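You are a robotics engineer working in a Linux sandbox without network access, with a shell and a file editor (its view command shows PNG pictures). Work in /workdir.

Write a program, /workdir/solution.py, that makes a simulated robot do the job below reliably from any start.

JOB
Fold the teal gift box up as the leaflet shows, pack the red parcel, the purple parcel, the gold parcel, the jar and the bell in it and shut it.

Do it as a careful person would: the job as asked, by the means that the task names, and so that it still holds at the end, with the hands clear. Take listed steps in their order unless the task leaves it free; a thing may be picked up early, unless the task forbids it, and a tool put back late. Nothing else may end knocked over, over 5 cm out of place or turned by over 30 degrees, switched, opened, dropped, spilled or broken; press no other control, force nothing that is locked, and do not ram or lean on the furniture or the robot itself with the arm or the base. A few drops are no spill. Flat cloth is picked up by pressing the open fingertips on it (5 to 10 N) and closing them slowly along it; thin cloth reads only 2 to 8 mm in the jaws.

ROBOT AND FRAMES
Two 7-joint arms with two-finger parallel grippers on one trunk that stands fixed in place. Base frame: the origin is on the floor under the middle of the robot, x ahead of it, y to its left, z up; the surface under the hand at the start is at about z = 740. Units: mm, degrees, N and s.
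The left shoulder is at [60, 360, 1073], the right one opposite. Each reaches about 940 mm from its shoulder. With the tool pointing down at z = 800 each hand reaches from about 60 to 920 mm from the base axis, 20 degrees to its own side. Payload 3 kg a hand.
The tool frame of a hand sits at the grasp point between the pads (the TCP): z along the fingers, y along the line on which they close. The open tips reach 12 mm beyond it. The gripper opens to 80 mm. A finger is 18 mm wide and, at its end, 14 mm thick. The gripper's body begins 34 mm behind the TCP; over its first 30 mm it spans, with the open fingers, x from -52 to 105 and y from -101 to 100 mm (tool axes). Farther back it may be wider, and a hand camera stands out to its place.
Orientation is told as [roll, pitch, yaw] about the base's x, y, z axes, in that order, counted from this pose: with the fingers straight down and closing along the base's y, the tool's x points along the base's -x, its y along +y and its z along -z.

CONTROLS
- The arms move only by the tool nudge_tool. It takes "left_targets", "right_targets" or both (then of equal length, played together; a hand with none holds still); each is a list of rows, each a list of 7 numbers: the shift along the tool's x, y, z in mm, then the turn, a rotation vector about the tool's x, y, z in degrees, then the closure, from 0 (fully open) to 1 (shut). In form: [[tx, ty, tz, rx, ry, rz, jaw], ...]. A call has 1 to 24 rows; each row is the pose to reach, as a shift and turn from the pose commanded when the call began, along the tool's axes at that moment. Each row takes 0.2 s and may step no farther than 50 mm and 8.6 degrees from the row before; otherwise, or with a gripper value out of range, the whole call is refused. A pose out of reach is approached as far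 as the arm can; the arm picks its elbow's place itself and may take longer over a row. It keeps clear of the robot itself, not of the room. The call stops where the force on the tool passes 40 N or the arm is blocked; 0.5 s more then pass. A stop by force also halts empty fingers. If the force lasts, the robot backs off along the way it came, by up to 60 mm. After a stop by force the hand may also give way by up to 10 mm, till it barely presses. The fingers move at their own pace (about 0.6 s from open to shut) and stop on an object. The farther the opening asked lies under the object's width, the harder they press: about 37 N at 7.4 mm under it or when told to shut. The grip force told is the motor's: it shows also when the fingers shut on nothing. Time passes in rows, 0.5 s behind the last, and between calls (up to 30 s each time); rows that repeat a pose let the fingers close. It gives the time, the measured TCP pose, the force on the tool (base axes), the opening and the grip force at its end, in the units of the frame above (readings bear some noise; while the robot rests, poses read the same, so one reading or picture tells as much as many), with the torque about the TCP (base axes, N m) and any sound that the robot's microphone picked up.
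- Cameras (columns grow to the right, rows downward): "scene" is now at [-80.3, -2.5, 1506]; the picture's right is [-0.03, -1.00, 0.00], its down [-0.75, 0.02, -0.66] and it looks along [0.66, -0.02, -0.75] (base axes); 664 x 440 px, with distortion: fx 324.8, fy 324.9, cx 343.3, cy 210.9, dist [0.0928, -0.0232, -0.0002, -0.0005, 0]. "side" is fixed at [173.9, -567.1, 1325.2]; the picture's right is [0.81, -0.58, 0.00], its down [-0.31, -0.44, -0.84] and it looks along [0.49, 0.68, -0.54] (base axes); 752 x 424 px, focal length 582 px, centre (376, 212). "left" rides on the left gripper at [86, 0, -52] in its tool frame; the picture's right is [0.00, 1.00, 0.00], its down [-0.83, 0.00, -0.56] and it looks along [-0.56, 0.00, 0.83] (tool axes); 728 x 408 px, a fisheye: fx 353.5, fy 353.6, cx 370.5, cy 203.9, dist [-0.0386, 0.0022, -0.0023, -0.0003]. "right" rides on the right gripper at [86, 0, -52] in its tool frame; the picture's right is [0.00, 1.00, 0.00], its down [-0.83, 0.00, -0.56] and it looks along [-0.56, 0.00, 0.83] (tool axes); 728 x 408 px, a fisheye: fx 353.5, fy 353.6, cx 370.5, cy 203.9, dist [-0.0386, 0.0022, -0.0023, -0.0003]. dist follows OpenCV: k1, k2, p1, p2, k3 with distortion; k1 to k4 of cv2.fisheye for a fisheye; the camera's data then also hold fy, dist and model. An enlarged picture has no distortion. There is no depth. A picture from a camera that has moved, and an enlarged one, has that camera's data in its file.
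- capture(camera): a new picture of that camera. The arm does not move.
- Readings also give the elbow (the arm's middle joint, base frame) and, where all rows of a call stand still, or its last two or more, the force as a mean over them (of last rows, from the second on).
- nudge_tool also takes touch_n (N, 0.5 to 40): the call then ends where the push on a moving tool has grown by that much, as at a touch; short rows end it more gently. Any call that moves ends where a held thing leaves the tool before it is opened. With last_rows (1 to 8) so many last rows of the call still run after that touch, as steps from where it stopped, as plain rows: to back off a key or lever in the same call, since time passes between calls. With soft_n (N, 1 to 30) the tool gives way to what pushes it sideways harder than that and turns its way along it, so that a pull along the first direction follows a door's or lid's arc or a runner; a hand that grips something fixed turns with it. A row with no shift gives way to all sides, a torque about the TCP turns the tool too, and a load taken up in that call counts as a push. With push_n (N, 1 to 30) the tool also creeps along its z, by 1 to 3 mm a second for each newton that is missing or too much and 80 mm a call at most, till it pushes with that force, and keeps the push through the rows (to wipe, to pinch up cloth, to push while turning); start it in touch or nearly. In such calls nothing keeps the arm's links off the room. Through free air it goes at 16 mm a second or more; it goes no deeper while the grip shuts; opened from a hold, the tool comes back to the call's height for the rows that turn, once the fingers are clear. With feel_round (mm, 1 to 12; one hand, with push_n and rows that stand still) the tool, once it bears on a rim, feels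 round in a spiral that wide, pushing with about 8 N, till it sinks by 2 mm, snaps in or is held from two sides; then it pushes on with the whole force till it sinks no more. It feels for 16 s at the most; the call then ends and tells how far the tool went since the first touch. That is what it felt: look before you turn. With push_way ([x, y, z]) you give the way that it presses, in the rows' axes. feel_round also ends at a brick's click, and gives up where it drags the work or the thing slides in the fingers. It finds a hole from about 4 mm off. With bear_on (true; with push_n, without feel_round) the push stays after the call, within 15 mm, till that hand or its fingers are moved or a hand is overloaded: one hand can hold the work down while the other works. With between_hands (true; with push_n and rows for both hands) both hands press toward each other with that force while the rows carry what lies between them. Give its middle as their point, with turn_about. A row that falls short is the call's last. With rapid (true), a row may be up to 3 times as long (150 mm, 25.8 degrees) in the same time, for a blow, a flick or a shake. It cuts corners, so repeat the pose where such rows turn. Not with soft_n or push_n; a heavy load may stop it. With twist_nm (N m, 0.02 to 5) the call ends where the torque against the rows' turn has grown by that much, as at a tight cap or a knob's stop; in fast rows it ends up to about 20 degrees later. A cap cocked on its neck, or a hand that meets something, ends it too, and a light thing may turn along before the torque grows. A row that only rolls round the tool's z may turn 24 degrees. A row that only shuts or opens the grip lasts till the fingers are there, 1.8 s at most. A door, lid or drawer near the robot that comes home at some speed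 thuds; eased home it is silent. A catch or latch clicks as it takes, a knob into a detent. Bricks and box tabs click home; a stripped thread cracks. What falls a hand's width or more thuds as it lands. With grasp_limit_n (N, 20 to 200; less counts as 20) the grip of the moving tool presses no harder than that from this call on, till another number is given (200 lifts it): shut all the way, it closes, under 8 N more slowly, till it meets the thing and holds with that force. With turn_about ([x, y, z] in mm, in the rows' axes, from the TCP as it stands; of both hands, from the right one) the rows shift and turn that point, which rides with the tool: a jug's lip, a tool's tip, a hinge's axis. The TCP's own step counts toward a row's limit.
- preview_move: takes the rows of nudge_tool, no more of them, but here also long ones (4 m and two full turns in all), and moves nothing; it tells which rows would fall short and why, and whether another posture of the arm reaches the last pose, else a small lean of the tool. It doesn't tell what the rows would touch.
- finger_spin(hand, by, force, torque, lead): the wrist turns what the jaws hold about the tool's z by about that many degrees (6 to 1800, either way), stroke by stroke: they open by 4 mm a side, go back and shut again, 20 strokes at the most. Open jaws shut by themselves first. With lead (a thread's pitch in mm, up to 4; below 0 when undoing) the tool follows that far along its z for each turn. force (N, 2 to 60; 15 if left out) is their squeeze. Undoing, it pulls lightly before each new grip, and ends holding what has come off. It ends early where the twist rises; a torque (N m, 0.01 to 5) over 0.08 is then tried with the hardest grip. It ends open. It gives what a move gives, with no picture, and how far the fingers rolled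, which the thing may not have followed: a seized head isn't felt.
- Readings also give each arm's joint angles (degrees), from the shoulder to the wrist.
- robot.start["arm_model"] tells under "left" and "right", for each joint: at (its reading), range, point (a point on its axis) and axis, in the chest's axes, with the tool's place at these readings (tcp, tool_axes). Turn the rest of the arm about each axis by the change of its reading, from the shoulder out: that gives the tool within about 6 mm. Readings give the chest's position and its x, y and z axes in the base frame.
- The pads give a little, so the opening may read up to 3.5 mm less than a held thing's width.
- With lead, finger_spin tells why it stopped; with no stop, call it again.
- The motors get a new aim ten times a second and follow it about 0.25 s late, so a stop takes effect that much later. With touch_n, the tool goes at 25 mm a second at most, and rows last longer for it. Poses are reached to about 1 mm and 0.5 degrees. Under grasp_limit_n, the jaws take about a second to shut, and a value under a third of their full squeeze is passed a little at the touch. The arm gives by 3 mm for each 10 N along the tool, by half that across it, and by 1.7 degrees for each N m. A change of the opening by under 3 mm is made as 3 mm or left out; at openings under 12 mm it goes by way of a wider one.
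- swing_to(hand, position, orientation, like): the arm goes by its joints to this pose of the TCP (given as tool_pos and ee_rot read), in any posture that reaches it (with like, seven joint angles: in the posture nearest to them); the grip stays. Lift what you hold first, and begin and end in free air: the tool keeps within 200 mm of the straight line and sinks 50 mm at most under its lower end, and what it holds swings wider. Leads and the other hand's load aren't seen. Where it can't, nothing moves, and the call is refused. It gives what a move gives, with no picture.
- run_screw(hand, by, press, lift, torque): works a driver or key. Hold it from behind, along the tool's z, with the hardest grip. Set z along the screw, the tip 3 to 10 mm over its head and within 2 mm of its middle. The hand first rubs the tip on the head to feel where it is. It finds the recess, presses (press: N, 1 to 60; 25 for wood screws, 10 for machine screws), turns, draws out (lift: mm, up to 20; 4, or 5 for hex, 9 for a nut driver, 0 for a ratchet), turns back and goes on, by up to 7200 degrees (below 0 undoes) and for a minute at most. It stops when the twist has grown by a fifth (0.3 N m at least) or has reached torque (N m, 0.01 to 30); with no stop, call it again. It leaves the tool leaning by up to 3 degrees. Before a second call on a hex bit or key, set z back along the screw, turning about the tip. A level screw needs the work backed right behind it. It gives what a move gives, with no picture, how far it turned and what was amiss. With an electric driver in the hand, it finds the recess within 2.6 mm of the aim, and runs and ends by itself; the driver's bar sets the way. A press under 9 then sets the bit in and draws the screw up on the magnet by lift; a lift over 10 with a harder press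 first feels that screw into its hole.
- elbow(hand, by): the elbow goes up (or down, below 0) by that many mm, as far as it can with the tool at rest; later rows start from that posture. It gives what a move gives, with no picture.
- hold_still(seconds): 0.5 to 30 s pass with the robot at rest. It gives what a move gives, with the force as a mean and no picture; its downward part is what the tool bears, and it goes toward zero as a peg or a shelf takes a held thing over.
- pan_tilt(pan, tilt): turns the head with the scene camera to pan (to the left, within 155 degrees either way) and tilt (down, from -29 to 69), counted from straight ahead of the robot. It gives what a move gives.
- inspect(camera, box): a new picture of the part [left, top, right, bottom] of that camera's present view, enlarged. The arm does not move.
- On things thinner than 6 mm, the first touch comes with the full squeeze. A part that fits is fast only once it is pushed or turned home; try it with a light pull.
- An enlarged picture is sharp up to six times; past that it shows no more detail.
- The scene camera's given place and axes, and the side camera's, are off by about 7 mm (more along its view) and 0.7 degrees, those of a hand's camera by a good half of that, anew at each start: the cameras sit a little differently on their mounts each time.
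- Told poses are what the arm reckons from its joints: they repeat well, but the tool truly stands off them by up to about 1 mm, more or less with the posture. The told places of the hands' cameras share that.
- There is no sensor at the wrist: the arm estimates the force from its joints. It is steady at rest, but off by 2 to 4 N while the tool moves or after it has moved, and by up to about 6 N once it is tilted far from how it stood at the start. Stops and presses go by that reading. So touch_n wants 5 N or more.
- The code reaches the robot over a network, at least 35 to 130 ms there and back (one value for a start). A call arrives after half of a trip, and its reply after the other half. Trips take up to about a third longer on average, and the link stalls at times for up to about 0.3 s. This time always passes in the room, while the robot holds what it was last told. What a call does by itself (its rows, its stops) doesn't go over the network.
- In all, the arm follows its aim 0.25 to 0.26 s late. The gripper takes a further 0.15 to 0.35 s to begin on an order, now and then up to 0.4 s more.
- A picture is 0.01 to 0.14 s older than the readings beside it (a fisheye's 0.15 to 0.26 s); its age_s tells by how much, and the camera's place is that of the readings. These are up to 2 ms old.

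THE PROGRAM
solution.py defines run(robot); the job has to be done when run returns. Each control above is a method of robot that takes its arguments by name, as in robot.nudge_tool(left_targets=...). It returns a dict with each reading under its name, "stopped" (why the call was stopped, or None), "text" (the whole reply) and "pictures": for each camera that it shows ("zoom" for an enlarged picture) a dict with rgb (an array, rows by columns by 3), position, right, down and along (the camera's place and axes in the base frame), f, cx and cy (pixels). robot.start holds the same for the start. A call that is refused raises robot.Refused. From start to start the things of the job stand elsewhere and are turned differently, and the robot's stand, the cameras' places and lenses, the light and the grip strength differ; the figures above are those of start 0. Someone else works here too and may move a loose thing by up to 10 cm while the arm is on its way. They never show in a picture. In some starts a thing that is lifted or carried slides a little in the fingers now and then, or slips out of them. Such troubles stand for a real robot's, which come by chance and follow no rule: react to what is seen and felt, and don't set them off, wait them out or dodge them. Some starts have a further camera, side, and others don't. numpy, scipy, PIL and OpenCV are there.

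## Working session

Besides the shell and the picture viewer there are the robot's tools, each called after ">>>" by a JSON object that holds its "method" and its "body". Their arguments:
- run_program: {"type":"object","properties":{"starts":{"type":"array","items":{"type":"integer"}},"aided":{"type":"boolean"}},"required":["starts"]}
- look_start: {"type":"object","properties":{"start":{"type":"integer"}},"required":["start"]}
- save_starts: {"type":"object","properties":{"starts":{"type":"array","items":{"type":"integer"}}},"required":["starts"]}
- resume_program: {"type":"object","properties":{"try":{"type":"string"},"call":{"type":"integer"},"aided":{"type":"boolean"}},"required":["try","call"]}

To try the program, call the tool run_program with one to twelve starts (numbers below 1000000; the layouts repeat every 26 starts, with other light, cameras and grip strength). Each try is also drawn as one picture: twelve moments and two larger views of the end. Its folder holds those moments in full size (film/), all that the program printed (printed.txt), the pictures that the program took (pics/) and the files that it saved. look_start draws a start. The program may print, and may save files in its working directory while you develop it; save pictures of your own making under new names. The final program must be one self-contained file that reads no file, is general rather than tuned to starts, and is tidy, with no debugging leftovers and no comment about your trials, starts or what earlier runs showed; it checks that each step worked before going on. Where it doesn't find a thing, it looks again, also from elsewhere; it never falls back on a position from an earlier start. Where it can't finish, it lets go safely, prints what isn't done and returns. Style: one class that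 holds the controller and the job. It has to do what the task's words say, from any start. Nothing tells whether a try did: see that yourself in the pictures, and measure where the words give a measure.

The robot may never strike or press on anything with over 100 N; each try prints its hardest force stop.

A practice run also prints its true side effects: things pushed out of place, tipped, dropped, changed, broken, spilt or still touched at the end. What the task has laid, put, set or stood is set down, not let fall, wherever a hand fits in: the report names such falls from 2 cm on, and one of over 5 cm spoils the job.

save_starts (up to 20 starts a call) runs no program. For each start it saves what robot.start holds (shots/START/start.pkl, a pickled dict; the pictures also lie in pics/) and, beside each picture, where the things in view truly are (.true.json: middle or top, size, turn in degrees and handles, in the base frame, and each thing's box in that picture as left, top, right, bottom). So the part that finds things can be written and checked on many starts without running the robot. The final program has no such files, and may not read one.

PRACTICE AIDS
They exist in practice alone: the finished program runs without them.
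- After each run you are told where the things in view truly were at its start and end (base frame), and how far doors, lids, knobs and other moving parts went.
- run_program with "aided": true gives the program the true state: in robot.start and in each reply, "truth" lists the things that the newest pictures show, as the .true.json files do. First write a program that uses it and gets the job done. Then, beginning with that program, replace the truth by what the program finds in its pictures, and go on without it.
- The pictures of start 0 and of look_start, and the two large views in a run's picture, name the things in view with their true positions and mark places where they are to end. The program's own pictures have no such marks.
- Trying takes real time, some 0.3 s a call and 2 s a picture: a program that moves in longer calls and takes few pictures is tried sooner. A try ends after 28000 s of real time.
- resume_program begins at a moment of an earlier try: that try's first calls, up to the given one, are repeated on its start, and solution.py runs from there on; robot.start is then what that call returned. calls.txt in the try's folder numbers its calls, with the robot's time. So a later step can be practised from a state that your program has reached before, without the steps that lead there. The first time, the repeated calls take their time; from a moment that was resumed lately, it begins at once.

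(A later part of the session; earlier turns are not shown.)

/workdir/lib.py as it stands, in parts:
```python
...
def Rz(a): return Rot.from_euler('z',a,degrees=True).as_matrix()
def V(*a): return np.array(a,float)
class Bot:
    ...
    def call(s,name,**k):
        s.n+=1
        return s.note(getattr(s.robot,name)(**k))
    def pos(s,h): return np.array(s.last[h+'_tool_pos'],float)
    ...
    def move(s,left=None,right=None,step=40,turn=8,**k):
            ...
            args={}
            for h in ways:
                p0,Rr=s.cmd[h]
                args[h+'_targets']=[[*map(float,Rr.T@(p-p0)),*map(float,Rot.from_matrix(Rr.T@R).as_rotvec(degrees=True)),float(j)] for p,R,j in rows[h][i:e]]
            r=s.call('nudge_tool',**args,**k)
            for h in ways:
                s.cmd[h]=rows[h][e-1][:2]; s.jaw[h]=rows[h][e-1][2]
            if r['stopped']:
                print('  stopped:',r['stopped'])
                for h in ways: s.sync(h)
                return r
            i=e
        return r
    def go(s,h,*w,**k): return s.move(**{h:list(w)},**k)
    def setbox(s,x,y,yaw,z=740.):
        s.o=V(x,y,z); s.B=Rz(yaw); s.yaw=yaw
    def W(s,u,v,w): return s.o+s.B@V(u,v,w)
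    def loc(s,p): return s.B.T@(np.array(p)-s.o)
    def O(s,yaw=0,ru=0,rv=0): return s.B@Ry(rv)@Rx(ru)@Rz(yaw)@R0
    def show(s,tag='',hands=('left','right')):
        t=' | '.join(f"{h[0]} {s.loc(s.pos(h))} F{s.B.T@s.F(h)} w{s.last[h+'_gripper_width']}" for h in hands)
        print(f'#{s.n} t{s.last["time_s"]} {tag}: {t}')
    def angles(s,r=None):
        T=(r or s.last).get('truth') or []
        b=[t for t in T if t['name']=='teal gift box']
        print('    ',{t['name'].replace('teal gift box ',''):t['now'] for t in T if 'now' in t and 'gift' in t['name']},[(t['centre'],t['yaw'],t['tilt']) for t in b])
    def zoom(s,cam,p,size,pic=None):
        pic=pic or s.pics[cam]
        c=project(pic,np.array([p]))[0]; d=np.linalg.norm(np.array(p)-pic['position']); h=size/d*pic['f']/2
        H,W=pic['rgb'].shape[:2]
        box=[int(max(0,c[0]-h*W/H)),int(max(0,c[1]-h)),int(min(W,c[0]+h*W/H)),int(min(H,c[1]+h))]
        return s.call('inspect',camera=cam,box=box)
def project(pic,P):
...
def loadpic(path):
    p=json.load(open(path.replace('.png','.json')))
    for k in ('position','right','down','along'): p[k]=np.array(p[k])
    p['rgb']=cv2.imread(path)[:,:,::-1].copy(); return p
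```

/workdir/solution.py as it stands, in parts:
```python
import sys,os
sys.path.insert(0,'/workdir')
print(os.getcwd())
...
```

```bash
cd /workdir; head -12 runs/005_start0/printed.txt; ls runs/005_start0/pics/*.png; cat runs/005_start0/pics/004_zoom.json; cat > tools/ortho.py <<'E'
import sys; sys.path.insert(0,'/workdir')
from lib import *
import glob
def ortho(pic,o,yaw,ur,vr,sc,z=743):
    us=np.arange(ur[1],ur[0],-1/sc); vs=np.arange(vr[1],vr[0],-1/sc)
    U,Vv=np.meshgrid(us,vs,indexing='ij')
    P=np.stack([U,Vv,0*U],-1)@Rz(yaw).T+V(o[0],o[1],z)
    px=project(pic,P).astype(np.float32)
    return cv2.remap(pic['rgb'],px[...,0],px[...,1],cv2.INTER_LINEAR)
def grid(im,ur,vr,sc,st=20):
    im=im.copy()
    for u in range(int(np.ceil(ur[0]/st))*st,ur[1],st):
        y=int((ur[1]-u)*sc); cv2.line(im,(0,y),(12,y),(255,255,0),1); cv2.putText(im,str(u),(14,y+4),0,.4,(255,255,0),1)
    for v in range(int(np.ceil(vr[0]/st))*st,vr[1],st):
        x=int((vr[1]-v)*sc); cv2.line(im,(x,0),(x,12),(255,255,0),1); cv2.putText(im,str(v),(x-10,24),0,.4,(255,255,0),1)
    return im
E
python3 -c "
import sys; sys.path.insert(0,'tools')
from ortho import *
fs=sorted(glob.glob('runs/005_start0/pics/*zoom.png'))
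ur=(-190,190);vr=(-200,320);sc=3
st=[ortho(loadpic(f),(568,123),4,ur,vr,sc).astype(float) for f in fs[:9]]
st=np.array(st); m=(st.sum(-1)>0)
teal=(st[...,1]-st[...,0])
idx=np.argmax(np.where(m,teal,-999),0)
im=np.take_along_axis(st,idx[None,...,None],0)[0].astype(np.uint8)
cv2.imwrite('view/ortho.png',grid(im,ur,vr,sc)[:,:,::-1])
ims=[cv2.resize(cv2.imread(f),(752,424)) for f in fs[9:13]]
cv2.imwrite('view/fing.png',np.vstack([np.hstack(ims[:2]),np.hstack(ims[2:])]))
"
```

```text
/workdir/runs/005_start0
dict_keys([])
#2 t3.8 : l [-60.1 -89.9 329.9] F[ 1.2 -1.2  1.6] w80.1 | r [-107.6 -566.6  310. ] F[ 1.6  0.1 -1.1] w0.0
     {'front wall': -0.0, 'wall top': -0.0, 'inner wall': -0.0, 'left front ear': -0.0} [([568.0, 123.0, 741.0], 4.0, 0)]
     {'front wall': -0.0, 'wall top': -0.0, 'inner wall': -0.0, 'left front ear': -0.0} [([568.0, 123.0, 741.0], 4.0, 0)]
     {'front wall': -0.0, 'wall top': -0.0, 'inner wall': -0.0, 'left front ear': -0.0} [([568.0, 123.0, 741.0], 4.0, 0)]
     {'front wall': -0.0, 'wall top': -0.0, 'inner wall': -0.0, 'left front ear': -0.0} [([568.0, 123.0, 741.0], 4.0, 0)]
     {'front wall': -0.0, 'wall top': -0.0, 'inner wall': -0.0, 'left front ear': -0.0} [([568.0, 123.0, 741.0], 4.0, 0)]
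dict_keys([])
#7 t6.3 : l [-60.4  58.3 330.4] F[-0.6  0.8  1.3] w80.1 | r [-107.7 -566.4  310. ] F[ 1.2 -0.6 -1. ] w0.0
     {'back wall': -0.0, 'left back ear': 0.0, 'left side': 0.0, 'lid': 0.0} [([568.0, 123.0, 741.0], 4.0, 0)]
     {'back wall': -0.0, 'left back ear': 0.0, 'left side': 0.0, 'lid': 0.0} [([568.0, 123.0, 741.0], 4.0, 0)]
runs/005_start0/pics/000_left.png
runs/005_start0/pics/000_right.png
runs/005_start0/pics/000_scene.png
runs/005_start0/pics/000_side.png
runs/005_start0/pics/003_left.png
runs/005_start0/pics/004_zoom.png
runs/005_start0/pics/005_zoom.png
runs/005_start0/pics/006_zoom.png
runs/005_start0/pics/009_left.png
runs/005_start0/pics/010_zoom.png
runs/005_start0/pics/011_zoom.png
runs/005_start0/pics/012_zoom.png
runs/005_start0/pics/014_left.png
runs/005_start0/pics/015_zoom.png
runs/005_start0/pics/016_zoom.png
runs/005_start0/pics/017_zoom.png
runs/005_start0/pics/022_zoom.png
runs/005_start0/pics/023_zoom.png
runs/005_start0/pics/025_zoom.png
runs/005_start0/pics/026_zoom.png
{"position": [450.3, 24.9, 1147.7], "right": [-0.0683, 0.9977, -0.0005], "down": [0.9661, 0.0662, 0.2496], "along": [0.2491, 0.0166, -0.9683], "f": 741.0, "cx": 365.4, "cy": 556.0, "age_s": 0.171}
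```

View /workdir/view/ortho.png

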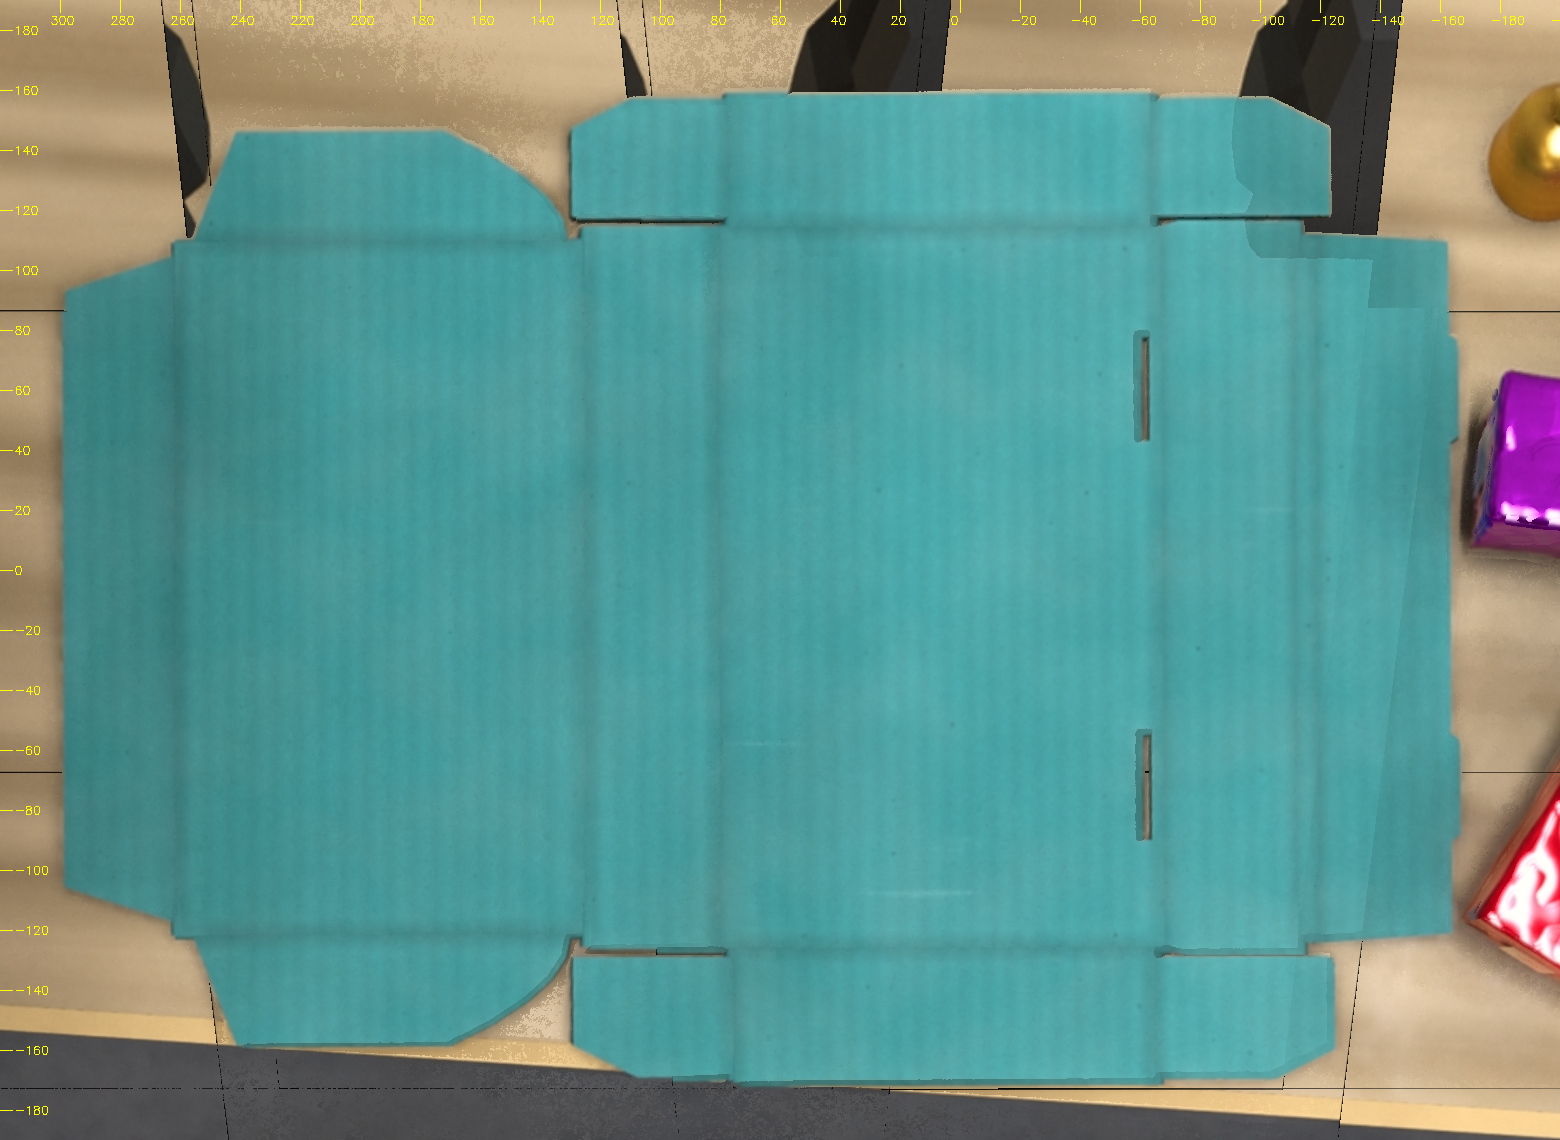

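View /workdir/view/fing.png

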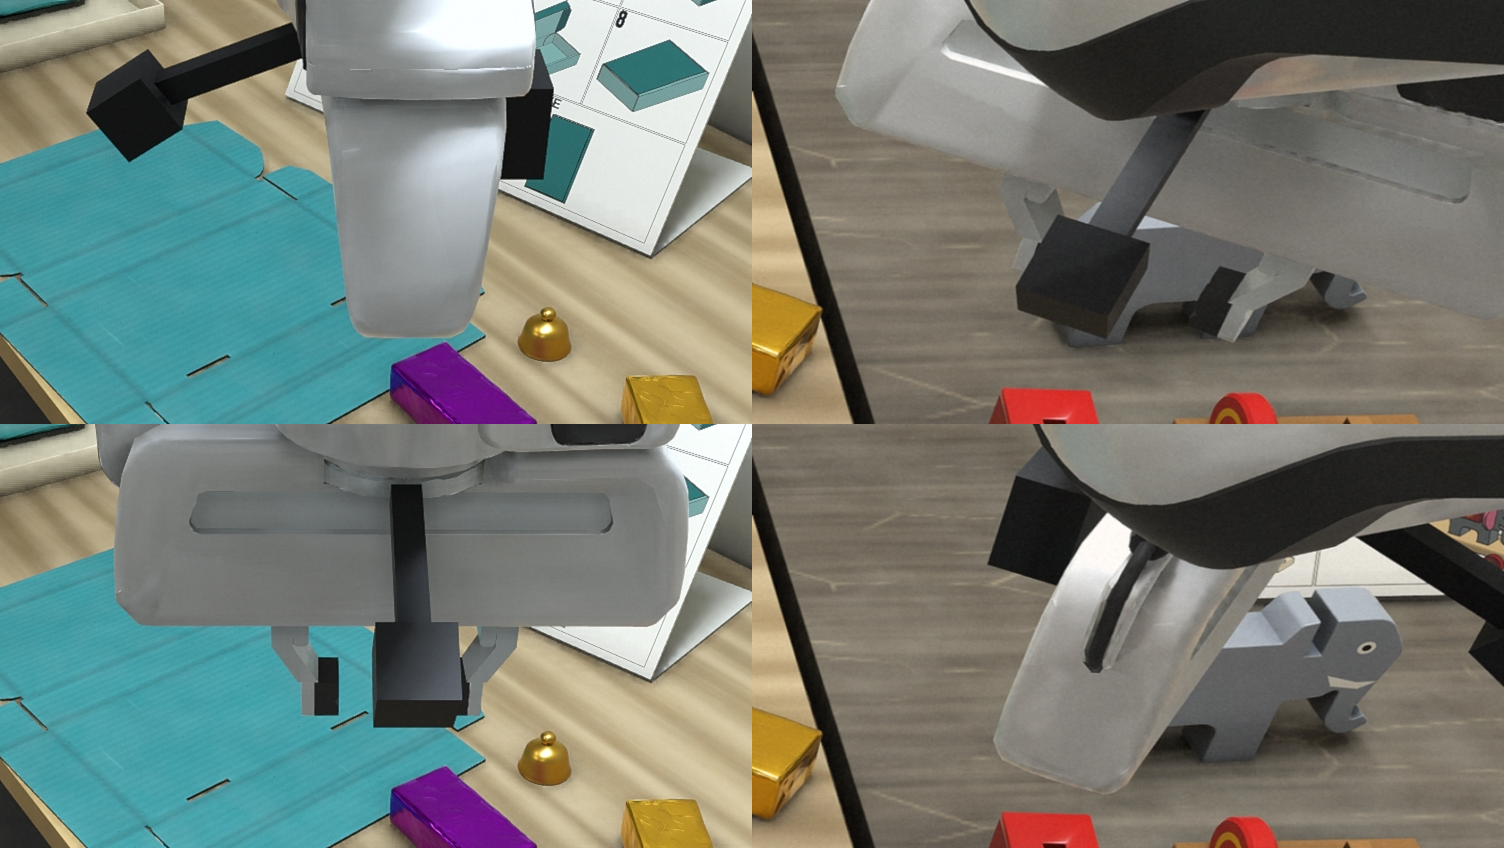

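```bash
cd /workdir; cat > solution.py <<'E'
import sys,os
sys.path.insert(0,'/workdir')
from lib import *
def run(robot):
    b=Bot(robot); b.pics=robot.start['pictures']
    b.setbox(568,123,4)
    b.move(left=[(b.W(185,0,150),b.O(0),0.3)],right=[(b.W(-70,-150,150),b.O(0),0.3)])
    b.go('right',(b.W(-70,0,60),),(b.W(-70,0,22),)); b.show()
    r=b.go('right',(b.W(-70,0,5),),touch_n=6,step=2); b.show('touch')
    r=b.go('right',*[(None,)]*6,push_n=20,bear_on=True); b.show('bear'); print(r['text'])
    b.go('left',(b.W(185,0,25),)); b.show()
    r=b.go('left',(b.W(185,0,5),),touch_n=6,step=2); b.show('touch')
    z=b.loc(b.pos('left'))[2]
    b.go('left',(b.W(185,0,12.6),),(None,),(None,)); b.show()
    for u in (179,177,176,175,174):
        b.go('left',(b.W(u,0,12.6),),(None,),(None,)); b.show(f'u{u}'); b.angles()
    for a in (3,6,10,15,20,30,40,50,60):
        rr=44
        b.go('left',(b.W(121.5+9+rr*np.cos(np.radians(a)),0,12.6+rr*np.sin(np.radians(a))),),(None,),(None,)); b.show(f'a{a}'); b.angles()
    b.zoom('side',b.W(140,0,20),160)
E
```

```text
(no output)
```

>>> {"method": "run_program", "body": {"starts": [0], "aided": true}}

```text
start 0: the program ran to its end; ended at 31 s after 22 calls; force stops 0; side effects: wish box is still touched; picture: runs/006_start0/film.png
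truly, at the start (base frame, mm): teal gift box middle [568.0, 123.0, 741.0], turned 4.0 degrees; red parcel middle [501.0, -100.0, 757.0], turned 152.0 degrees; teal gift box inside top [568.0, 125.0, 743.0], turned 4.0 degrees; purple parcel middle [614.0, -102.0, 757.0], turned -93.0 degrees; gold parcel middle [708.0, -207.0, 757.0], turned -125.0 degrees; jar middle [551.0, -200.0, 756.0], turned 7.0 degrees; bell middle [725.0, -69.0, 757.0], turned 180.0 degrees; teal gift box right back ear middle [705.0, 229.0, 741.0], turned to 0.0 degrees (shut 90.0, open 0.0); red saddle middle [598.0, -345.0, 760.0], turned -5.0 degrees; teal gift box back wall middle [561.0, 220.0, 741.0], turned to -0.0 degrees (shut 90.0, open 0.0); teal gift box right lid wing middle [688.0, 323.0, 741.0], turned to 0.0 degrees (shut 90.0, open 0.0); teal gift box lid middle [555.0, 311.0, 741.0], turned to 0.0 degrees (shut 90.0, open 0.0); teal gift box right side middle [712.0, 133.0, 741.0], turned to 0.0 degrees (shut 90.0, open 0.0); wooden elephant middle [714.0, -452.0, 791.0], turned -86.0 degrees; red wheel with axle middle [598.0, -470.0, 768.0], turned -69.0 degrees; yellow seat middle [503.0, -345.0, 751.0], turned 3.0 degrees
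truly, at the end (base frame, mm): teal gift box middle [568.0, 126.0, 741.0], turned 4.0 degrees; red parcel middle [501.0, -100.0, 757.0], turned 152.0 degrees; teal gift box inside top [568.0, 127.0, 743.0], turned 4.0 degrees; purple parcel middle [614.0, -102.0, 757.0], turned -93.0 degrees; gold parcel middle [708.0, -207.0, 757.0], turned -125.0 degrees; jar middle [551.0, -200.0, 756.0], turned 7.0 degrees; bell middle [725.0, -69.0, 757.0], turned 180.0 degrees; teal gift box right side middle [712.0, 136.0, 741.0], turned to 0.0 degrees (shut 90.0, open 0.0); teal gift box left side middle [424.0, 115.0, 742.0], turned to 0.1 degrees (shut 90.0, open 0.0); teal gift box right front ear middle [719.0, 37.0, 742.0], turned to -0.0 degrees (shut 90.0, open 0.0); teal gift box right back ear middle [705.0, 232.0, 742.0], turned to 0.1 degrees (shut 90.0, open 0.0); teal gift box front wall middle [575.0, 29.0, 742.0], turned to 0.0 degrees (shut 90.0, open 0.0); teal gift box back wall middle [561.0, 222.0, 741.0], turned to 0.1 degrees (shut 90.0, open 0.0); teal gift box left back ear middle [418.0, 211.0, 742.0], turned to 0.1 degrees (shut 90.0, open 0.0); teal gift box left front ear middle [432.0, 16.0, 742.0], turned to 0.0 degrees (shut 90.0, open 0.0); teal gift box wall top middle [577.0, 3.0, 742.0], turned to -0.0 degrees (shut 90.0, open 0.0)
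truly, parts that move: teal gift box right back ear turns from 90 (shut) to 0 (open) degrees: 0 at the start, 0 to 0.1 on the way, 0.1 at the end; teal gift box back wall turns from 90 (shut) to 0 (open) degrees: -0 at the start, -0 to 0.1 on the way, 0.1 at the end; teal gift box right lid wing turns from 90 (shut) to 0 (open) degrees: 0 at the start, 0 to 0 on the way, 0 at the end; teal gift box lid turns from 90 (shut) to 0 (open) degrees: 0 at the start, 0 to 0 on the way, 0 at the end; teal gift box right side turns from 90 (shut) to 0 (open) degrees: 0 at the start, 0 to 10.1 on the way, 0 at the end; teal gift box inner wall turns from 90 (shut) to 0 (open) degrees: -0 at the start, -0 to -0 on the way, -0 at the end; teal gift box wall top turns from 90 (shut) to 0 (open) degrees: -0 at the start, -0 to -0 on the way, -0 at the end; teal gift box front wall turns from 90 (shut) to 0 (open) degrees: -0 at the start, -0 to -0 on the way, 0 at the end
r': -0.0, 'right back ear': 0.1, 'front wall': 0.0, 'back wall': 0.1, 'left back ear': 0.1, 'left front ear': 0.0, 'wall top': -0.0} [([568.0, 126.0, 741.0], 4.0, 0)]
#15 t23.0 a10: l [175.1  -0.1  20.2] F[ 8.3 -0.8 -1.8] w56.0 | r [-68.7   2.7  15.4] F[-5.5 -1.5 19.3] w56.0
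     {'right side': 8.4, 'left side': 0.1, 'right front ear': -0.0, 'right back ear': 0.1, 'front wall': 0.0, 'back wall': 0.1, 'left back ear': 0.1, 'left front ear': 0.0, 'wall top': -0.0} [([568.0, 126.0, 741.0], 4.0, 0)]
#16 t24.2 a15: l [174.5   0.   23.4] F[ 6.9 -1.7 -0.6] w56.0 | r [-68.7   2.7  15.4] F[-5.5 -1.4 19.3] w56.0
     {'right side': 10.1, 'left side': 0.1, 'right front ear': -0.0, 'right back ear': 0.1, 'front wall': 0.0, 'back wall': 0.1, 'left back ear': 0.1, 'left front ear': 0.0, 'wall top': -0.0} [([568.0, 126.0, 741.0], 4.0, 0)]
#17 t25.4 a20: l [171.   -0.4  27.7] F[2.  0.4 0.8] w56.0 | r [-68.7   2.7  15.4] F[-5.2 -1.3 19. ] w56.0
     {'right side': 0.0, 'left side': 0.1, 'right front ear': -0.0, 'right back ear': 0.1, 'front wall': 0.0, 'back wall': 0.1, 'left back ear': 0.1, 'left front ear': 0.0, 'wall top': -0.0} [([568.0, 126.0, 741.0], 4.0, 0)]
#18 t26.6 a30: l [167.9  -0.   34.7] F[ 1.4  0.2 -0.6] w56.0 | r [-68.6   2.7  15.4] F[-5.1 -1.2 18.9] w56.0
     {'right side': 0.0, 'left side': 0.1, 'right front ear': -0.0, 'right back ear': 0.1, 'front wall': 0.0, 'back wall': 0.1, 'left back ear': 0.1, 'left front ear': 0.0, 'wall top': -0.0} [([568.0, 126.0, 741.0], 4.0, 0)]
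#19 t27.8 a40: l [163.3   0.2  40.9] F[2.5 0.  1.4] w56.0 | r [-68.6   2.7  15.4] F[-5.1 -1.3 18.9] w56.0
     {'right side': 0.0, 'left side': 0.1, 'right front ear': -0.0, 'right back ear': 0.1, 'front wall': 0.0, 'back wall': 0.1, 'left back ear': 0.1, 'left front ear': 0.0, 'wall top': -0.0} [([568.0, 126.0, 741.0], 4.0, 0)]
#20 t29.3 a50: l [158.   -0.1  45.8] F[-1.1 -0.8  1.5] w56.0 | r [-68.6   2.7  15.4] F[-6.2 -2.5 21.5] w56.0
     {'right side': 0.0, 'left side': 0.1, 'right front ear': -0.0, 'right back ear': 0.1, 'front wall': 0.0, 'back wall': 0.1, 'left back ear': 0.1, 'left front ear': 0.0, 'wall top': -0.0} [([568.0, 126.0, 741.0], 4.0, 0)]
#21 t30.9 a60: l [151.9   0.3  50.8] F[ 0.5 -1.1 -0.4] w56.0 | r [-68.6   2.7  15.4] F[-5.1 -1.4 19.1] w56.0
     {'right side': 0.0, 'left side': 0.1, 'right front ear': -0.0, 'right back ear': 0.1, 'front wall': 0.0, 'back wall': 0.1, 'left back ear': 0.1, 'left front ear': 0.0, 'wall top': -0.0} [([568.0, 126.0, 741.0], 4.0, 0)]
```

```bash
cd /workdir; cat > p <<'E'
#!/bin/bash
d=$(ls -d /workdir/runs/* | sort | tail -1); echo $d; grep -v -E "^(left_|right_|chest|head|time_s)" $d/printed.txt
E
chmod +x p; ./p
```

```text
/workdir/runs/006_start0
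#2 t4.1 : l [184.5   0.4 150.1] F[ 1.4 -1.1  1.2] w56.0 | r [-70.   -0.   21.4] F[-0.5 -0.1 -1.9] w56.0
  stopped: stopped in row 6 (right hand): the force on the tool changed by as much as was asked; the commanded pose now lies on the row's line, as far along as the tool got
#3 t6.0 touch: l [184.5   0.1 150. ] F[ 1.5 -1.2  1.5] w56.0 | r [-69.4   0.3  15.7] F[ 0.2 -0.  -2.6] w56.0
#4 t7.8 bear: l [184.   -0.  150.4] F[ 1.3 -1.2  1.4] w56.0 | r [-68.7   1.2  15.4] F[-6.5 -6.1 20.8] w56.0
right joints allow a turn about the tool's z of: [100.0, -290.0]
#5 t9.3 : l [183.8  -0.5  24.7] F[1.4 0.  1.4] w56.0 | r [-68.6   1.3  15.4] F[-5.2 -4.6 17.7] w56.0
  stopped: stopped in row 9 (left hand): the force on the tool changed by as much as was asked (forearm on the other arm); the commanded pose now lies on the row's line, as far along as the tool got
#6 t12.1 touch: l [184.9  -0.1  12.9] F[1.  0.4 3.1] w56.0 | r [-68.5   1.4  15.4] F[-5.8 -5.2 18.6] w56.0
#7 t13.2 : l [184.9  -0.1  12.9] F[1.  0.3 2.9] w56.0 | r [-68.5   1.4  15.4] F[-5.7 -5.2 18.8] w56.0
#8 t14.7 u179: l [179.2   1.5  13.2] F[ 1.9 -0.3  1.9] w56.0 | r [-68.4   2.2  15.4] F[-3.  -6.8 19.4] w56.0
     {'right side': 0.0, 'left side': 0.1, 'right front ear': -0.0, 'right back ear': 0.0, 'front wall': 0.0, 'back wall': 0.1, 'left back ear': 0.1, 'left front ear': 0.0, 'wall top': -0.0} [([569.0, 125.0, 741.0], 4.0, 0)]
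#9 t15.9 u177: l [177.2   0.7  13.2] F[1.1 0.2 1.4] w56.0 | r [-68.7   2.7  15.4] F[-1.9 -1.9 21.1] w56.0
     {'right side': 0.0, 'left side': 0.1, 'right front ear': -0.0, 'right back ear': 0.1, 'front wall': 0.0, 'back wall': 0.0, 'left back ear': 0.1, 'left front ear': 0.0, 'wall top': -0.0} [([568.0, 126.0, 741.0], 4.0, 0)]
#10 t17.1 u176: l [176.   -0.1  12.8] F[ 2.2 -2.2  4.3] w55.7 | r [-68.6   2.7  15.4] F[-5.3 -1.1 18.6] w56.0
     {'right side': 0.0, 'left side': 0.1, 'right front ear': -0.0, 'right back ear': 0.1, 'front wall': 0.0, 'back wall': 0.0, 'left back ear': 0.1, 'left front ear': 0.0, 'wall top': -0.0} [([568.0, 126.0, 741.0], 4.0, 0)]
#11 t18.3 u175: l [175.7   0.4  12.9] F[ 5.3 -0.1  3.3] w56.0 | r [-68.6   2.7  15.4] F[-3.8 -2.4 19.2] w56.0
     {'right side': 0.1, 'left side': 0.1, 'right front ear': -0.0, 'right back ear': 0.1, 'front wall': 0.0, 'back wall': 0.0, 'left back ear': 0.1, 'left front ear': 0.0, 'wall top': -0.0} [([568.0, 126.0, 741.0], 4.0, 0)]
#12 t19.5 u174: l [175.3   0.2  13.2] F[9.7 0.6 1.3] w56.0 | r [-68.6   2.7  15.4] F[-5.7 -2.  19.4] w56.0
     {'right side': 0.1, 'left side': 0.1, 'right front ear': -0.0, 'right back ear': 0.1, 'front wall': 0.0, 'back wall': 0.1, 'left back ear': 0.1, 'left front ear': 0.0, 'wall top': -0.0} [([568.0, 126.0, 741.0], 4.0, 0)]
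#13 t20.7 a3: l [175.5   0.3  14.2] F[ 7.3  0.1 -0.6] w56.0 | r [-68.6   2.7  15.4] F[-5.3 -1.5 19.2] w56.0
     {'right side': 1.7, 'left side': 0.1, 'right front ear': -0.0, 'right back ear': 0.1, 'front wall': 0.0, 'back wall': 0.1, 'left back ear': 0.1, 'left front ear': 0.0, 'wall top': -0.0} [([568.0, 126.0, 741.0], 4.0, 0)]
#14 t21.8 a6: l [175.2   0.2  17.5] F[ 8.9 -0.4 -2.2] w56.0 | r [-68.7   2.7  15.4] F[-5.6 -1.5 19.3] w56.0
     {'right side': 5.7, 'left side': 0.1, 'right front ear': -0.0, 'right back ear': 0.1, 'front wall': 0.0, 'back wall': 0.1, 'left back ear': 0.1, 'left front ear': 0.0, 'wall top': -0.0} [([568.0, 126.0, 741.0], 4.0, 0)]
#15 t23.0 a10: l [175.1  -0.1  20.2] F[ 8.3 -0.8 -1.8] w56.0 | r [-68.7   2.7  15.4] F[-5.5 -1.5 19.3] w56.0
     {'right side': 8.4, 'left side': 0.1, 'right front ear': -0.0, 'right back ear': 0.1, 'front wall': 0.0, 'back wall': 0.1, 'left back ear': 0.1, 'left front ear': 0.0, 'wall top': -0.0} [([568.0, 126.0, 741.0], 4.0, 0)]
#16 t24.2 a15: l [174.5   0.   23.4] F[ 6.9 -1.7 -0.6] w56.0 | r [-68.7   2.7  15.4] F[-5.5 -1.4 19.3] w56.0
     {'right side': 10.1, 'left side': 0.1, 'right front ear': -0.0, 'right back ear': 0.1, 'front wall': 0.0, 'back wall': 0.1, 'left back ear': 0.1, 'left front ear': 0.0, 'wall top': -0.0} [([568.0, 126.0, 741.0], 4.0, 0)]
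#17 t25.4 a20: l [171.   -0.4  27.7] F[2.  0.4 0.8] w56.0 | r [-68.7   2.7  15.4] F[-5.2 -1.3 19. ] w56.0
     {'right side': 0.0, 'left side': 0.1, 'right front ear': -0.0, 'right back ear': 0.1, 'front wall': 0.0, 'back wall': 0.1, 'left back ear': 0.1, 'left front ear': 0.0, 'wall top': -0.0} [([568.0, 126.0, 741.0], 4.0, 0)]
#18 t26.6 a30: l [167.9  -0.   34.7] F[ 1.4  0.2 -0.6] w56.0 | r [-68.6   2.7  15.4] F[-5.1 -1.2 18.9] w56.0
     {'right side': 0.0, 'left side': 0.1, 'right front ear': -0.0, 'right back ear': 0.1, 'front wall': 0.0, 'back wall': 0.1, 'left back ear': 0.1, 'left front ear': 0.0, 'wall top': -0.0} [([568.0, 126.0, 741.0], 4.0, 0)]
#19 t27.8 a40: l [163.3   0.2  40.9] F[2.5 0.  1.4] w56.0 | r [-68.6   2.7  15.4] F[-5.1 -1.3 18.9] w56.0
     {'right side': 0.0, 'left side': 0.1, 'right front ear': -0.0, 'right back ear': 0.1, 'front wall': 0.0, 'back wall': 0.1, 'left back ear': 0.1, 'left front ear': 0.0, 'wall top': -0.0} [([568.0, 126.0, 741.0], 4.0, 0)]
#20 t29.3 a50: l [158.   -0.1  45.8] F[-1.1 -0.8  1.5] w56.0 | r [-68.6   2.7  15.4] F[-6.2 -2.5 21.5] w56.0
     {'right side': 0.0, 'left side': 0.1, 'right front ear': -0.0, 'right back ear': 0.1, 'front wall': 0.0, 'back wall': 0.1, 'left back ear': 0.1, 'left front ear': 0.0, 'wall top': -0.0} [([568.0, 126.0, 741.0], 4.0, 0)]
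#21 t30.9 a60: l [151.9   0.3  50.8] F[ 0.5 -1.1 -0.4] w56.0 | r [-68.6   2.7  15.4] F[-5.1 -1.4 19.1] w56.0
     {'right side': 0.0, 'left side': 0.1, 'right front ear': -0.0, 'right back ear': 0.1, 'front wall': 0.0, 'back wall': 0.1, 'left back ear': 0.1, 'left front ear': 0.0, 'wall top': -0.0} [([568.0, 126.0, 741.0], 4.0, 0)]
```

```bash
cd /workdir
python3 - <<'E'
import re
s=open('/workdir/lib.py').read()
s=s.replace("""        print('    ',{t['name'].replace('teal gift box ',''):t['now'] for t in T if 'now' in t and 'gift' in t['name']},[(t['centre'],t['yaw'],t['tilt']) for t in b])""",
"""        ab=lambda n:''.join(w[0].upper() for w in n.replace('teal gift box ','').split())
        return ' '.join(f"{ab(t['name'])}={t['now']}" for t in T if 'now' in t and 'gift' in t['name'] and abs(t['now'])>0.5)+' '+' '.join(f"box{t['centre']} y{t['yaw']} t{t['tilt']}" for t in b)""")
s=s.replace("""print(f'#{s.n} t{s.last["time_s"]} {tag}: {t}')""","""snd=[l for l in s.last['text'].split('\\n') if 'sound' in l or 'heard' in l]
        print(f'#{s.n} {tag}: {t} || {s.angles()}',*snd)""")
s=s.replace("print('  stopped:',r['stopped'])","print('  stopped:',r['stopped'].split(';')[0][:150])")
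open('/workdir/lib.py','w').write(s)
E
cat > solution.py <<'E'
import sys,os
sys.path.insert(0,'/workdir')
from lib import *
def run(robot):
    b=Bot(robot); b.pics=robot.start['pictures']
    b.setbox(568,123,4)
    b.move(left=[(b.W(132,20,150),b.O(-90,-10,0),0.0)],right=[(b.W(-60,-150,150),b.O(90,30),0.3)])
    b.go('right',(b.W(-60,0,60),),(b.W(-60,0,25),)); b.show()
    r=b.go('right',(b.W(-60,0,5),),touch_n=6,step=2); b.show('touch')
    r=b.go('right',*[(None,)]*6,push_n=28,bear_on=True); b.show('bear')
    R=b.O(-90,0,4)
    tip=R@V(0,40,12)
    if (b.B.T@tip)[0]<0: tip=R@V(0,-40,12)
    b.go('left',(b.W(172,0,12)-tip,R)); b.show()
    r=b.go('left',(b.W(172,0,-5)-tip,),touch_n=6,step=2); b.show('touch'); print(b.loc(b.pos('left')+tip))
    z0=b.loc(b.pos('left')+tip)[2]
    b.go('left',(b.W(168,0,z0)-tip,),(None,)); b.show()
    b.go('left',(b.W(164.5,0,z0)-tip,),(None,),step=2); b.show()
    for a in (5,10,15,20,30,40,50,60,70):
        rr=43
        b.go('left',(b.W(121.5+rr*np.cos(np.radians(a))+(1.5-z0)*np.sin(np.radians(a)),0,1.5+rr*np.sin(np.radians(a))-(1.5-z0)*np.cos(np.radians(a)))-tip,)); b.show(f'a{a} {b.loc(b.pos("left")+tip)}','left'.split())
    b.zoom('side',b.W(140,0,20),160)
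    b.go('left',(b.W(175,0,60)-tip,)); b.show('rel')
    b.call('hold_still',seconds=5); b.show()
    b.call('hold_still',seconds=30); b.show()
E
cat > p <<'E'
#!/bin/bash
d=$(ls -d /workdir/runs/* | sort | tail -${1:-1}); for x in $d; do echo $x; grep -v -E "^(left_|right_|chest|head|time_s)" $x/printed.txt; done
E
```

```text
(no output)
```

>>> {"method": "run_program", "body": {"starts": [0], "aided": true}}

```text
start 0: the program ran to its end; ended at 58 s after 21 calls; force stops 0; side effects: wish box is still touched; picture: runs/007_start0/film.png
truly, at the start (base frame, mm): teal gift box middle [568.0, 123.0, 741.0], turned 4.0 degrees; red parcel middle [501.0, -100.0, 757.0], turned 152.0 degrees; teal gift box inside top [568.0, 125.0, 743.0], turned 4.0 degrees; purple parcel middle [614.0, -102.0, 757.0], turned -93.0 degrees; gold parcel middle [708.0, -207.0, 757.0], turned -125.0 degrees; jar middle [551.0, -200.0, 756.0], turned 7.0 degrees; bell middle [725.0, -69.0, 757.0], turned 180.0 degrees; teal gift box right back ear middle [705.0, 229.0, 741.0], turned to 0.0 degrees (shut 90.0, open 0.0); red saddle middle [598.0, -345.0, 760.0], turned -5.0 degrees; teal gift box back wall middle [561.0, 220.0, 741.0], turned to -0.0 degrees (shut 90.0, open 0.0); teal gift box right lid wing middle [688.0, 323.0, 741.0], turned to 0.0 degrees (shut 90.0, open 0.0); teal gift box lid middle [555.0, 311.0, 741.0], turned to 0.0 degrees (shut 90.0, open 0.0); teal gift box right side middle [712.0, 133.0, 741.0], turned to 0.0 degrees (shut 90.0, open 0.0); wooden elephant middle [714.0, -452.0, 791.0], turned -86.0 degrees; red wheel with axle middle [598.0, -470.0, 768.0], turned -69.0 degrees; yellow seat middle [503.0, -345.0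, 751.0], turned 3.0 degrees
truly, at the end (base frame, mm): teal gift box middle [570.0, 129.0, 741.0], turned 4.0 degrees; red parcel middle [501.0, -100.0, 757.0], turned 152.0 degrees; teal gift box inside top [569.0, 131.0, 743.0], turned 4.0 degrees; purple parcel middle [614.0, -102.0, 757.0], turned -93.0 degrees; gold parcel middle [708.0, -207.0, 757.0], turned -125.0 degrees; jar middle [551.0, -200.0, 756.0], turned 7.0 degrees; bell middle [725.0, -69.0, 757.0], turned 180.0 degrees; teal gift box right side middle [713.0, 140.0, 742.0], turned to 0.1 degrees (shut 90.0, open 0.0); teal gift box left side middle [426.0, 119.0, 742.0], turned to 0.1 degrees (shut 90.0, open 0.0); teal gift box back wall middle [563.0, 226.0, 741.0], turned to 0.1 degrees (shut 90.0, open 0.0); teal gift box front wall middle [576.0, 33.0, 742.0], turned to 0.0 degrees (shut 90.0, open 0.0); teal gift box right front ear middle [720.0, 40.0, 742.0], turned to -0.0 degrees (shut 90.0, open 0.0); teal gift box right back ear middle [706.0, 235.0, 742.0], turned to 0.2 degrees (shut 90.0, open 0.0); teal gift box left back ear middle [419.0, 215.0, 742.0], turned to 0.2 degrees (shut 90.0, open 0.0); teal gift box left front ear middle [433.0, 20.0, 742.0], turned to 0.0 degrees (shut 90.0, open 0.0); teal gift box wall top middle [578.0, 7.0, 742.0], turned to -0.0 degrees (shut 90.0, open 0.0)
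truly, parts that move: teal gift box right back ear turns from 90 (shut) to 0 (open) degrees: 0 at the start, 0 to 0.2 on the way, 0.2 at the end; teal gift box back wall turns from 90 (shut) to 0 (open) degrees: -0 at the start, -0 to 0.1 on the way, 0.1 at the end; teal gift box right lid wing turns from 90 (shut) to 0 (open) degrees: 0 at the start, 0 to 0 on the way, 0 at the end; teal gift box lid turns from 90 (shut) to 0 (open) degrees: 0 at the start, 0 to 0 on the way, 0 at the end; teal gift box right side turns from 90 (shut) to 0 (open) degrees: 0 at the start, 0 to 0.1 on the way, 0.1 at the end; teal gift box inner wall turns from 90 (shut) to 0 (open) degrees: -0 at the start, -0 to -0 on the way, -0 at the end; teal gift box wall top turns from 90 (shut) to 0 (open) degrees: -0 at the start, -0 to -0 on the way, -0 at the end; teal gift box front wall turns from 90 (shut) to 0 (open) degrees: -0 at the start, -0 to -0 on the way, 0 at the end
8.0, 123.0, 741.0] y4.0 t0
  stopped: stopped in row 6 (right hand): the force on the tool changed by as much as was asked
#3 touch: l [131.9  20.3 150.3] F[-0.2 -1.2  1.3] w80.1 | r [-59.3   0.5  18.5] F[ 2.8 -0.6 -1.5] w56.0 ||  box[568.0, 123.0, 741.0] y4.0 t0
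#4 bear: l [131.4  20.1 150.7] F[-0.2 -0.9  1.2] w80.1 | r [-58.    4.7  18.1] F[ -4.2 -11.7  25.6] w56.0 ||  box[569.0, 127.0, 741.0] y4.0 t0
#5 : l [135.    2.8  29.6] F[7.6 4.6 4.9] w80.1 | r [-58.    4.9  18. ] F[ -5.  -11.2  25.9] w56.0 ||  box[569.0, 127.0, 741.0] y4.0 t0
  stopped: stopped in row 4 (left hand): the force on the tool changed by as much as was asked (hand on the other arm)
#6 touch: l [136.    1.7  27.2] F[1.4 0.9 1.9] w80.1 | r [-57.5   5.4  18.1] F[ -4.  -10.8  26.4] w56.0 ||  box[569.0, 128.0, 741.0] y4.0 t0
[175.    1.7  12.4]
#7 : l [132.9   2.5  28.3] F[11.8  2.1  0.1] w80.1 | r [-58.3   5.1  18.3] F[-5.2 -9.8 25.4] w55.2 ||  box[569.0, 128.0, 741.0] y4.0 t0
#8 : l [130.7   3.5  29. ] F[16.3  3.4  0.8] w80.1 | r [-58.5   5.1  18.4] F[ -6.9 -10.2  25.6] w54.9 ||  box[569.0, 128.0, 741.0] y4.0 t0
#9 a5 [167.1   3.6  17.2]: l [128.1   3.6  32. ] F[12.4  5.8  1.1] w80.1 ||  box[569.0, 128.0, 741.0] y4.0 t0
#10 a10 [164.2   3.6  20. ]: l [125.2   3.6  34.8] F[9.2 6.  1.2] w80.1 ||  box[569.0, 128.0, 741.0] y4.0 t0
#11 a15 [162.3   3.   23.5]: l [123.2   3.   38.3] F[5.1 5.8 2. ] w80.1 ||  box[569.0, 128.0, 741.0] y4.0 t0
#12 a20 [159.3   3.3  26.6]: l [120.2   3.3  41.4] F[6.7 7.8 5. ] w80.1 ||  box[569.0, 128.0, 741.0] y4.0 t0
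#13 a30 [153.2   1.3  32.2]: l [114.2   1.3  47. ] F[ 0.6  5.  -0.2] w80.1 ||  box[569.0, 128.0, 741.0] y4.0 t0
#14 a40 [147.3   0.8  37.3]: l [108.2   0.8  52.1] F[0.8 4.8 0.1] w80.1 ||  box[569.0, 128.0, 741.0] y4.0 t0
#15 a50 [140.8   0.1  41.1]: l [101.8   0.1  55.9] F[ 0.3  1.2 -1. ] w80.1 ||  box[569.0, 128.0, 741.0] y4.0 t0
#16 a60 [135.    1.8  45. ]: l [96.   1.8 59.8] F[ 6.2  4.2 -1.9] w79.0 ||  box[569.0, 128.0, 741.0] y4.0 t0
#17 a70 [132.1   3.   47.1]: l [93.   3.  61.9] F[16.5  3.9 -1. ] w77.8 ||  box[569.0, 128.0, 741.0] y4.0 t0
#19 rel: l [135.1  -0.5  74.5] F[-0.8 -1.   0.1] w80.1 | r [-57.6   5.7  18.3] F[-2.  -7.6 25.9] w56.3 ||  box[569.0, 128.0, 741.0] y4.0 t0
#20 : l [134.9  -0.3  74.4] F[-0.9 -1.  -0.5] w80.1 | r [-57.5   6.   18.3] F[-1.3 -8.  27.9] w56.3 ||  box[569.0, 128.0, 741.0] y4.0 t0
#21 : l [135.   -0.3  74.4] F[-0.8 -1.1 -0.3] w80.1 | r [-57.2   6.7  18. ] F[ 0.2 -6.3 27.4] w56.3 ||  box[570.0, 129.0, 741.0] y4.0 t0
```

```bash
cd /workdir; ./p | head -16
```

```text
/workdir/runs/007_start0
#2 : l [132.2  20.2 150.2] F[ 0.3 -1.2  1.3] w80.1 | r [-59.5   0.2  24.8] F[ 1.4  0.4 -1.4] w56.0 ||  box[568.0, 123.0, 741.0] y4.0 t0
  stopped: stopped in row 6 (right hand): the force on the tool changed by as much as was asked
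#3 touch: l [131.9  20.3 150.3] F[-0.2 -1.2  1.3] w80.1 | r [-59.3   0.5  18.5] F[ 2.8 -0.6 -1.5] w56.0 ||  box[568.0, 123.0, 741.0] y4.0 t0
#4 bear: l [131.4  20.1 150.7] F[-0.2 -0.9  1.2] w80.1 | r [-58.    4.7  18.1] F[ -4.2 -11.7  25.6] w56.0 ||  box[569.0, 127.0, 741.0] y4.0 t0
#5 : l [135.    2.8  29.6] F[7.6 4.6 4.9] w80.1 | r [-58.    4.9  18. ] F[ -5.  -11.2  25.9] w56.0 ||  box[569.0, 127.0, 741.0] y4.0 t0
  stopped: stopped in row 4 (left hand): the force on the tool changed by as much as was asked (hand on the other arm)
#6 touch: l [136.    1.7  27.2] F[1.4 0.9 1.9] w80.1 | r [-57.5   5.4  18.1] F[ -4.  -10.8  26.4] w56.0 ||  box[569.0, 128.0, 741.0] y4.0 t0
[175.    1.7  12.4]
#7 : l [132.9   2.5  28.3] F[11.8  2.1  0.1] w80.1 | r [-58.3   5.1  18.3] F[-5.2 -9.8 25.4] w55.2 ||  box[569.0, 128.0, 741.0] y4.0 t0
#8 : l [130.7   3.5  29. ] F[16.3  3.4  0.8] w80.1 | r [-58.5   5.1  18.4] F[ -6.9 -10.2  25.6] w54.9 ||  box[569.0, 128.0, 741.0] y4.0 t0
#9 a5 [167.1   3.6  17.2]: l [128.1   3.6  32. ] F[12.4  5.8  1.1] w80.1 ||  box[569.0, 128.0, 741.0] y4.0 t0
#10 a10 [164.2   3.6  20. ]: l [125.2   3.6  34.8] F[9.2 6.  1.2] w80.1 ||  box[569.0, 128.0, 741.0] y4.0 t0
#11 a15 [162.3   3.   23.5]: l [123.2   3.   38.3] F[5.1 5.8 2. ] w80.1 ||  box[569.0, 128.0, 741.0] y4.0 t0
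#12 a20 [159.3   3.3  26.6]: l [120.2   3.3  41.4] F[6.7 7.8 5. ] w80.1 ||  box[569.0, 128.0, 741.0] y4.0 t0
#13 a30 [153.2   1.3  32.2]: l [114.2   1.3  47. ] F[ 0.6  5.  -0.2] w80.1 ||  box[569.0, 128.0, 741.0] y4.0 t0
```

```bash
cd /workdir; cat > solution.py <<'E'
import sys,os
sys.path.insert(0,'/workdir')
from lib import *
def run(robot):
    b=Bot(robot); b.pics=robot.start['pictures']
    b.setbox(568,123,4)
    b.go('right',(V(500,-450,1050),None,1.0))
    def pose(phi,w,u0,z0):
        R=b.O(90,0,-phi)
        c,s=np.cos(np.radians(phi)),np.sin(np.radians(phi))
        e=V(c,0,s); n=V(-s,0,c)
        if phi>=0: p=V(u0,0,z0)+e*(w/2+14)+n*12
        else: p=V(u0,0,z0)+e*(w/2+14)+n*12
        return b.W(*p),R
    u0=76.5
    p,R=pose(-2,80,u0,100); b.go('left',(p,R,0.0))
    p,R=pose(-2,80,u0,12); b.go('left',(p,R,0.0),(None,)); b.show('above',['left'])
    p,R=pose(-2,80,u0,-3); b.go('left',(p,R,0.0),(None,),step=3); b.show('press',['left'])
    p,R=pose(-2,77,u0,-3); b.go('left',(p,R,1-73/80),(None,),(None,),(None,)); b.show('sq',['left'])
    for a in (5,10,15,20,30,40,50,60):
        E=V(121.5+45.7*np.cos(np.radians(a))-u0,1.5+45.7*np.sin(np.radians(a))-3-1.5)
        w=np.linalg.norm(E)-14; phi=np.degrees(np.arctan2(E[1],E[0]))
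        p,R=pose(phi,w,u0,-3); b.go('left',(p,R,1-(w-3.5)/80),(None,),turn=4); b.show(f'a{a} w{w:.1f} g{b.last["left_grip_force"]} M{b.B.T@b.last["left_moment"]}',['left'])
    b.zoom('side',b.W(140,0,20),160)
    b.go('left',(None,None,0),(None,),(None,)); b.show('open',['left'])
    b.go('left',(b.pos('left')+b.B@V(10,0,60),)); b.show('rel',['left'])
    b.call('hold_still',seconds=5); b.show('',['left'])
    b.call('hold_still',seconds=30); b.show('',['left'])
E
```

```text
(no output)
```

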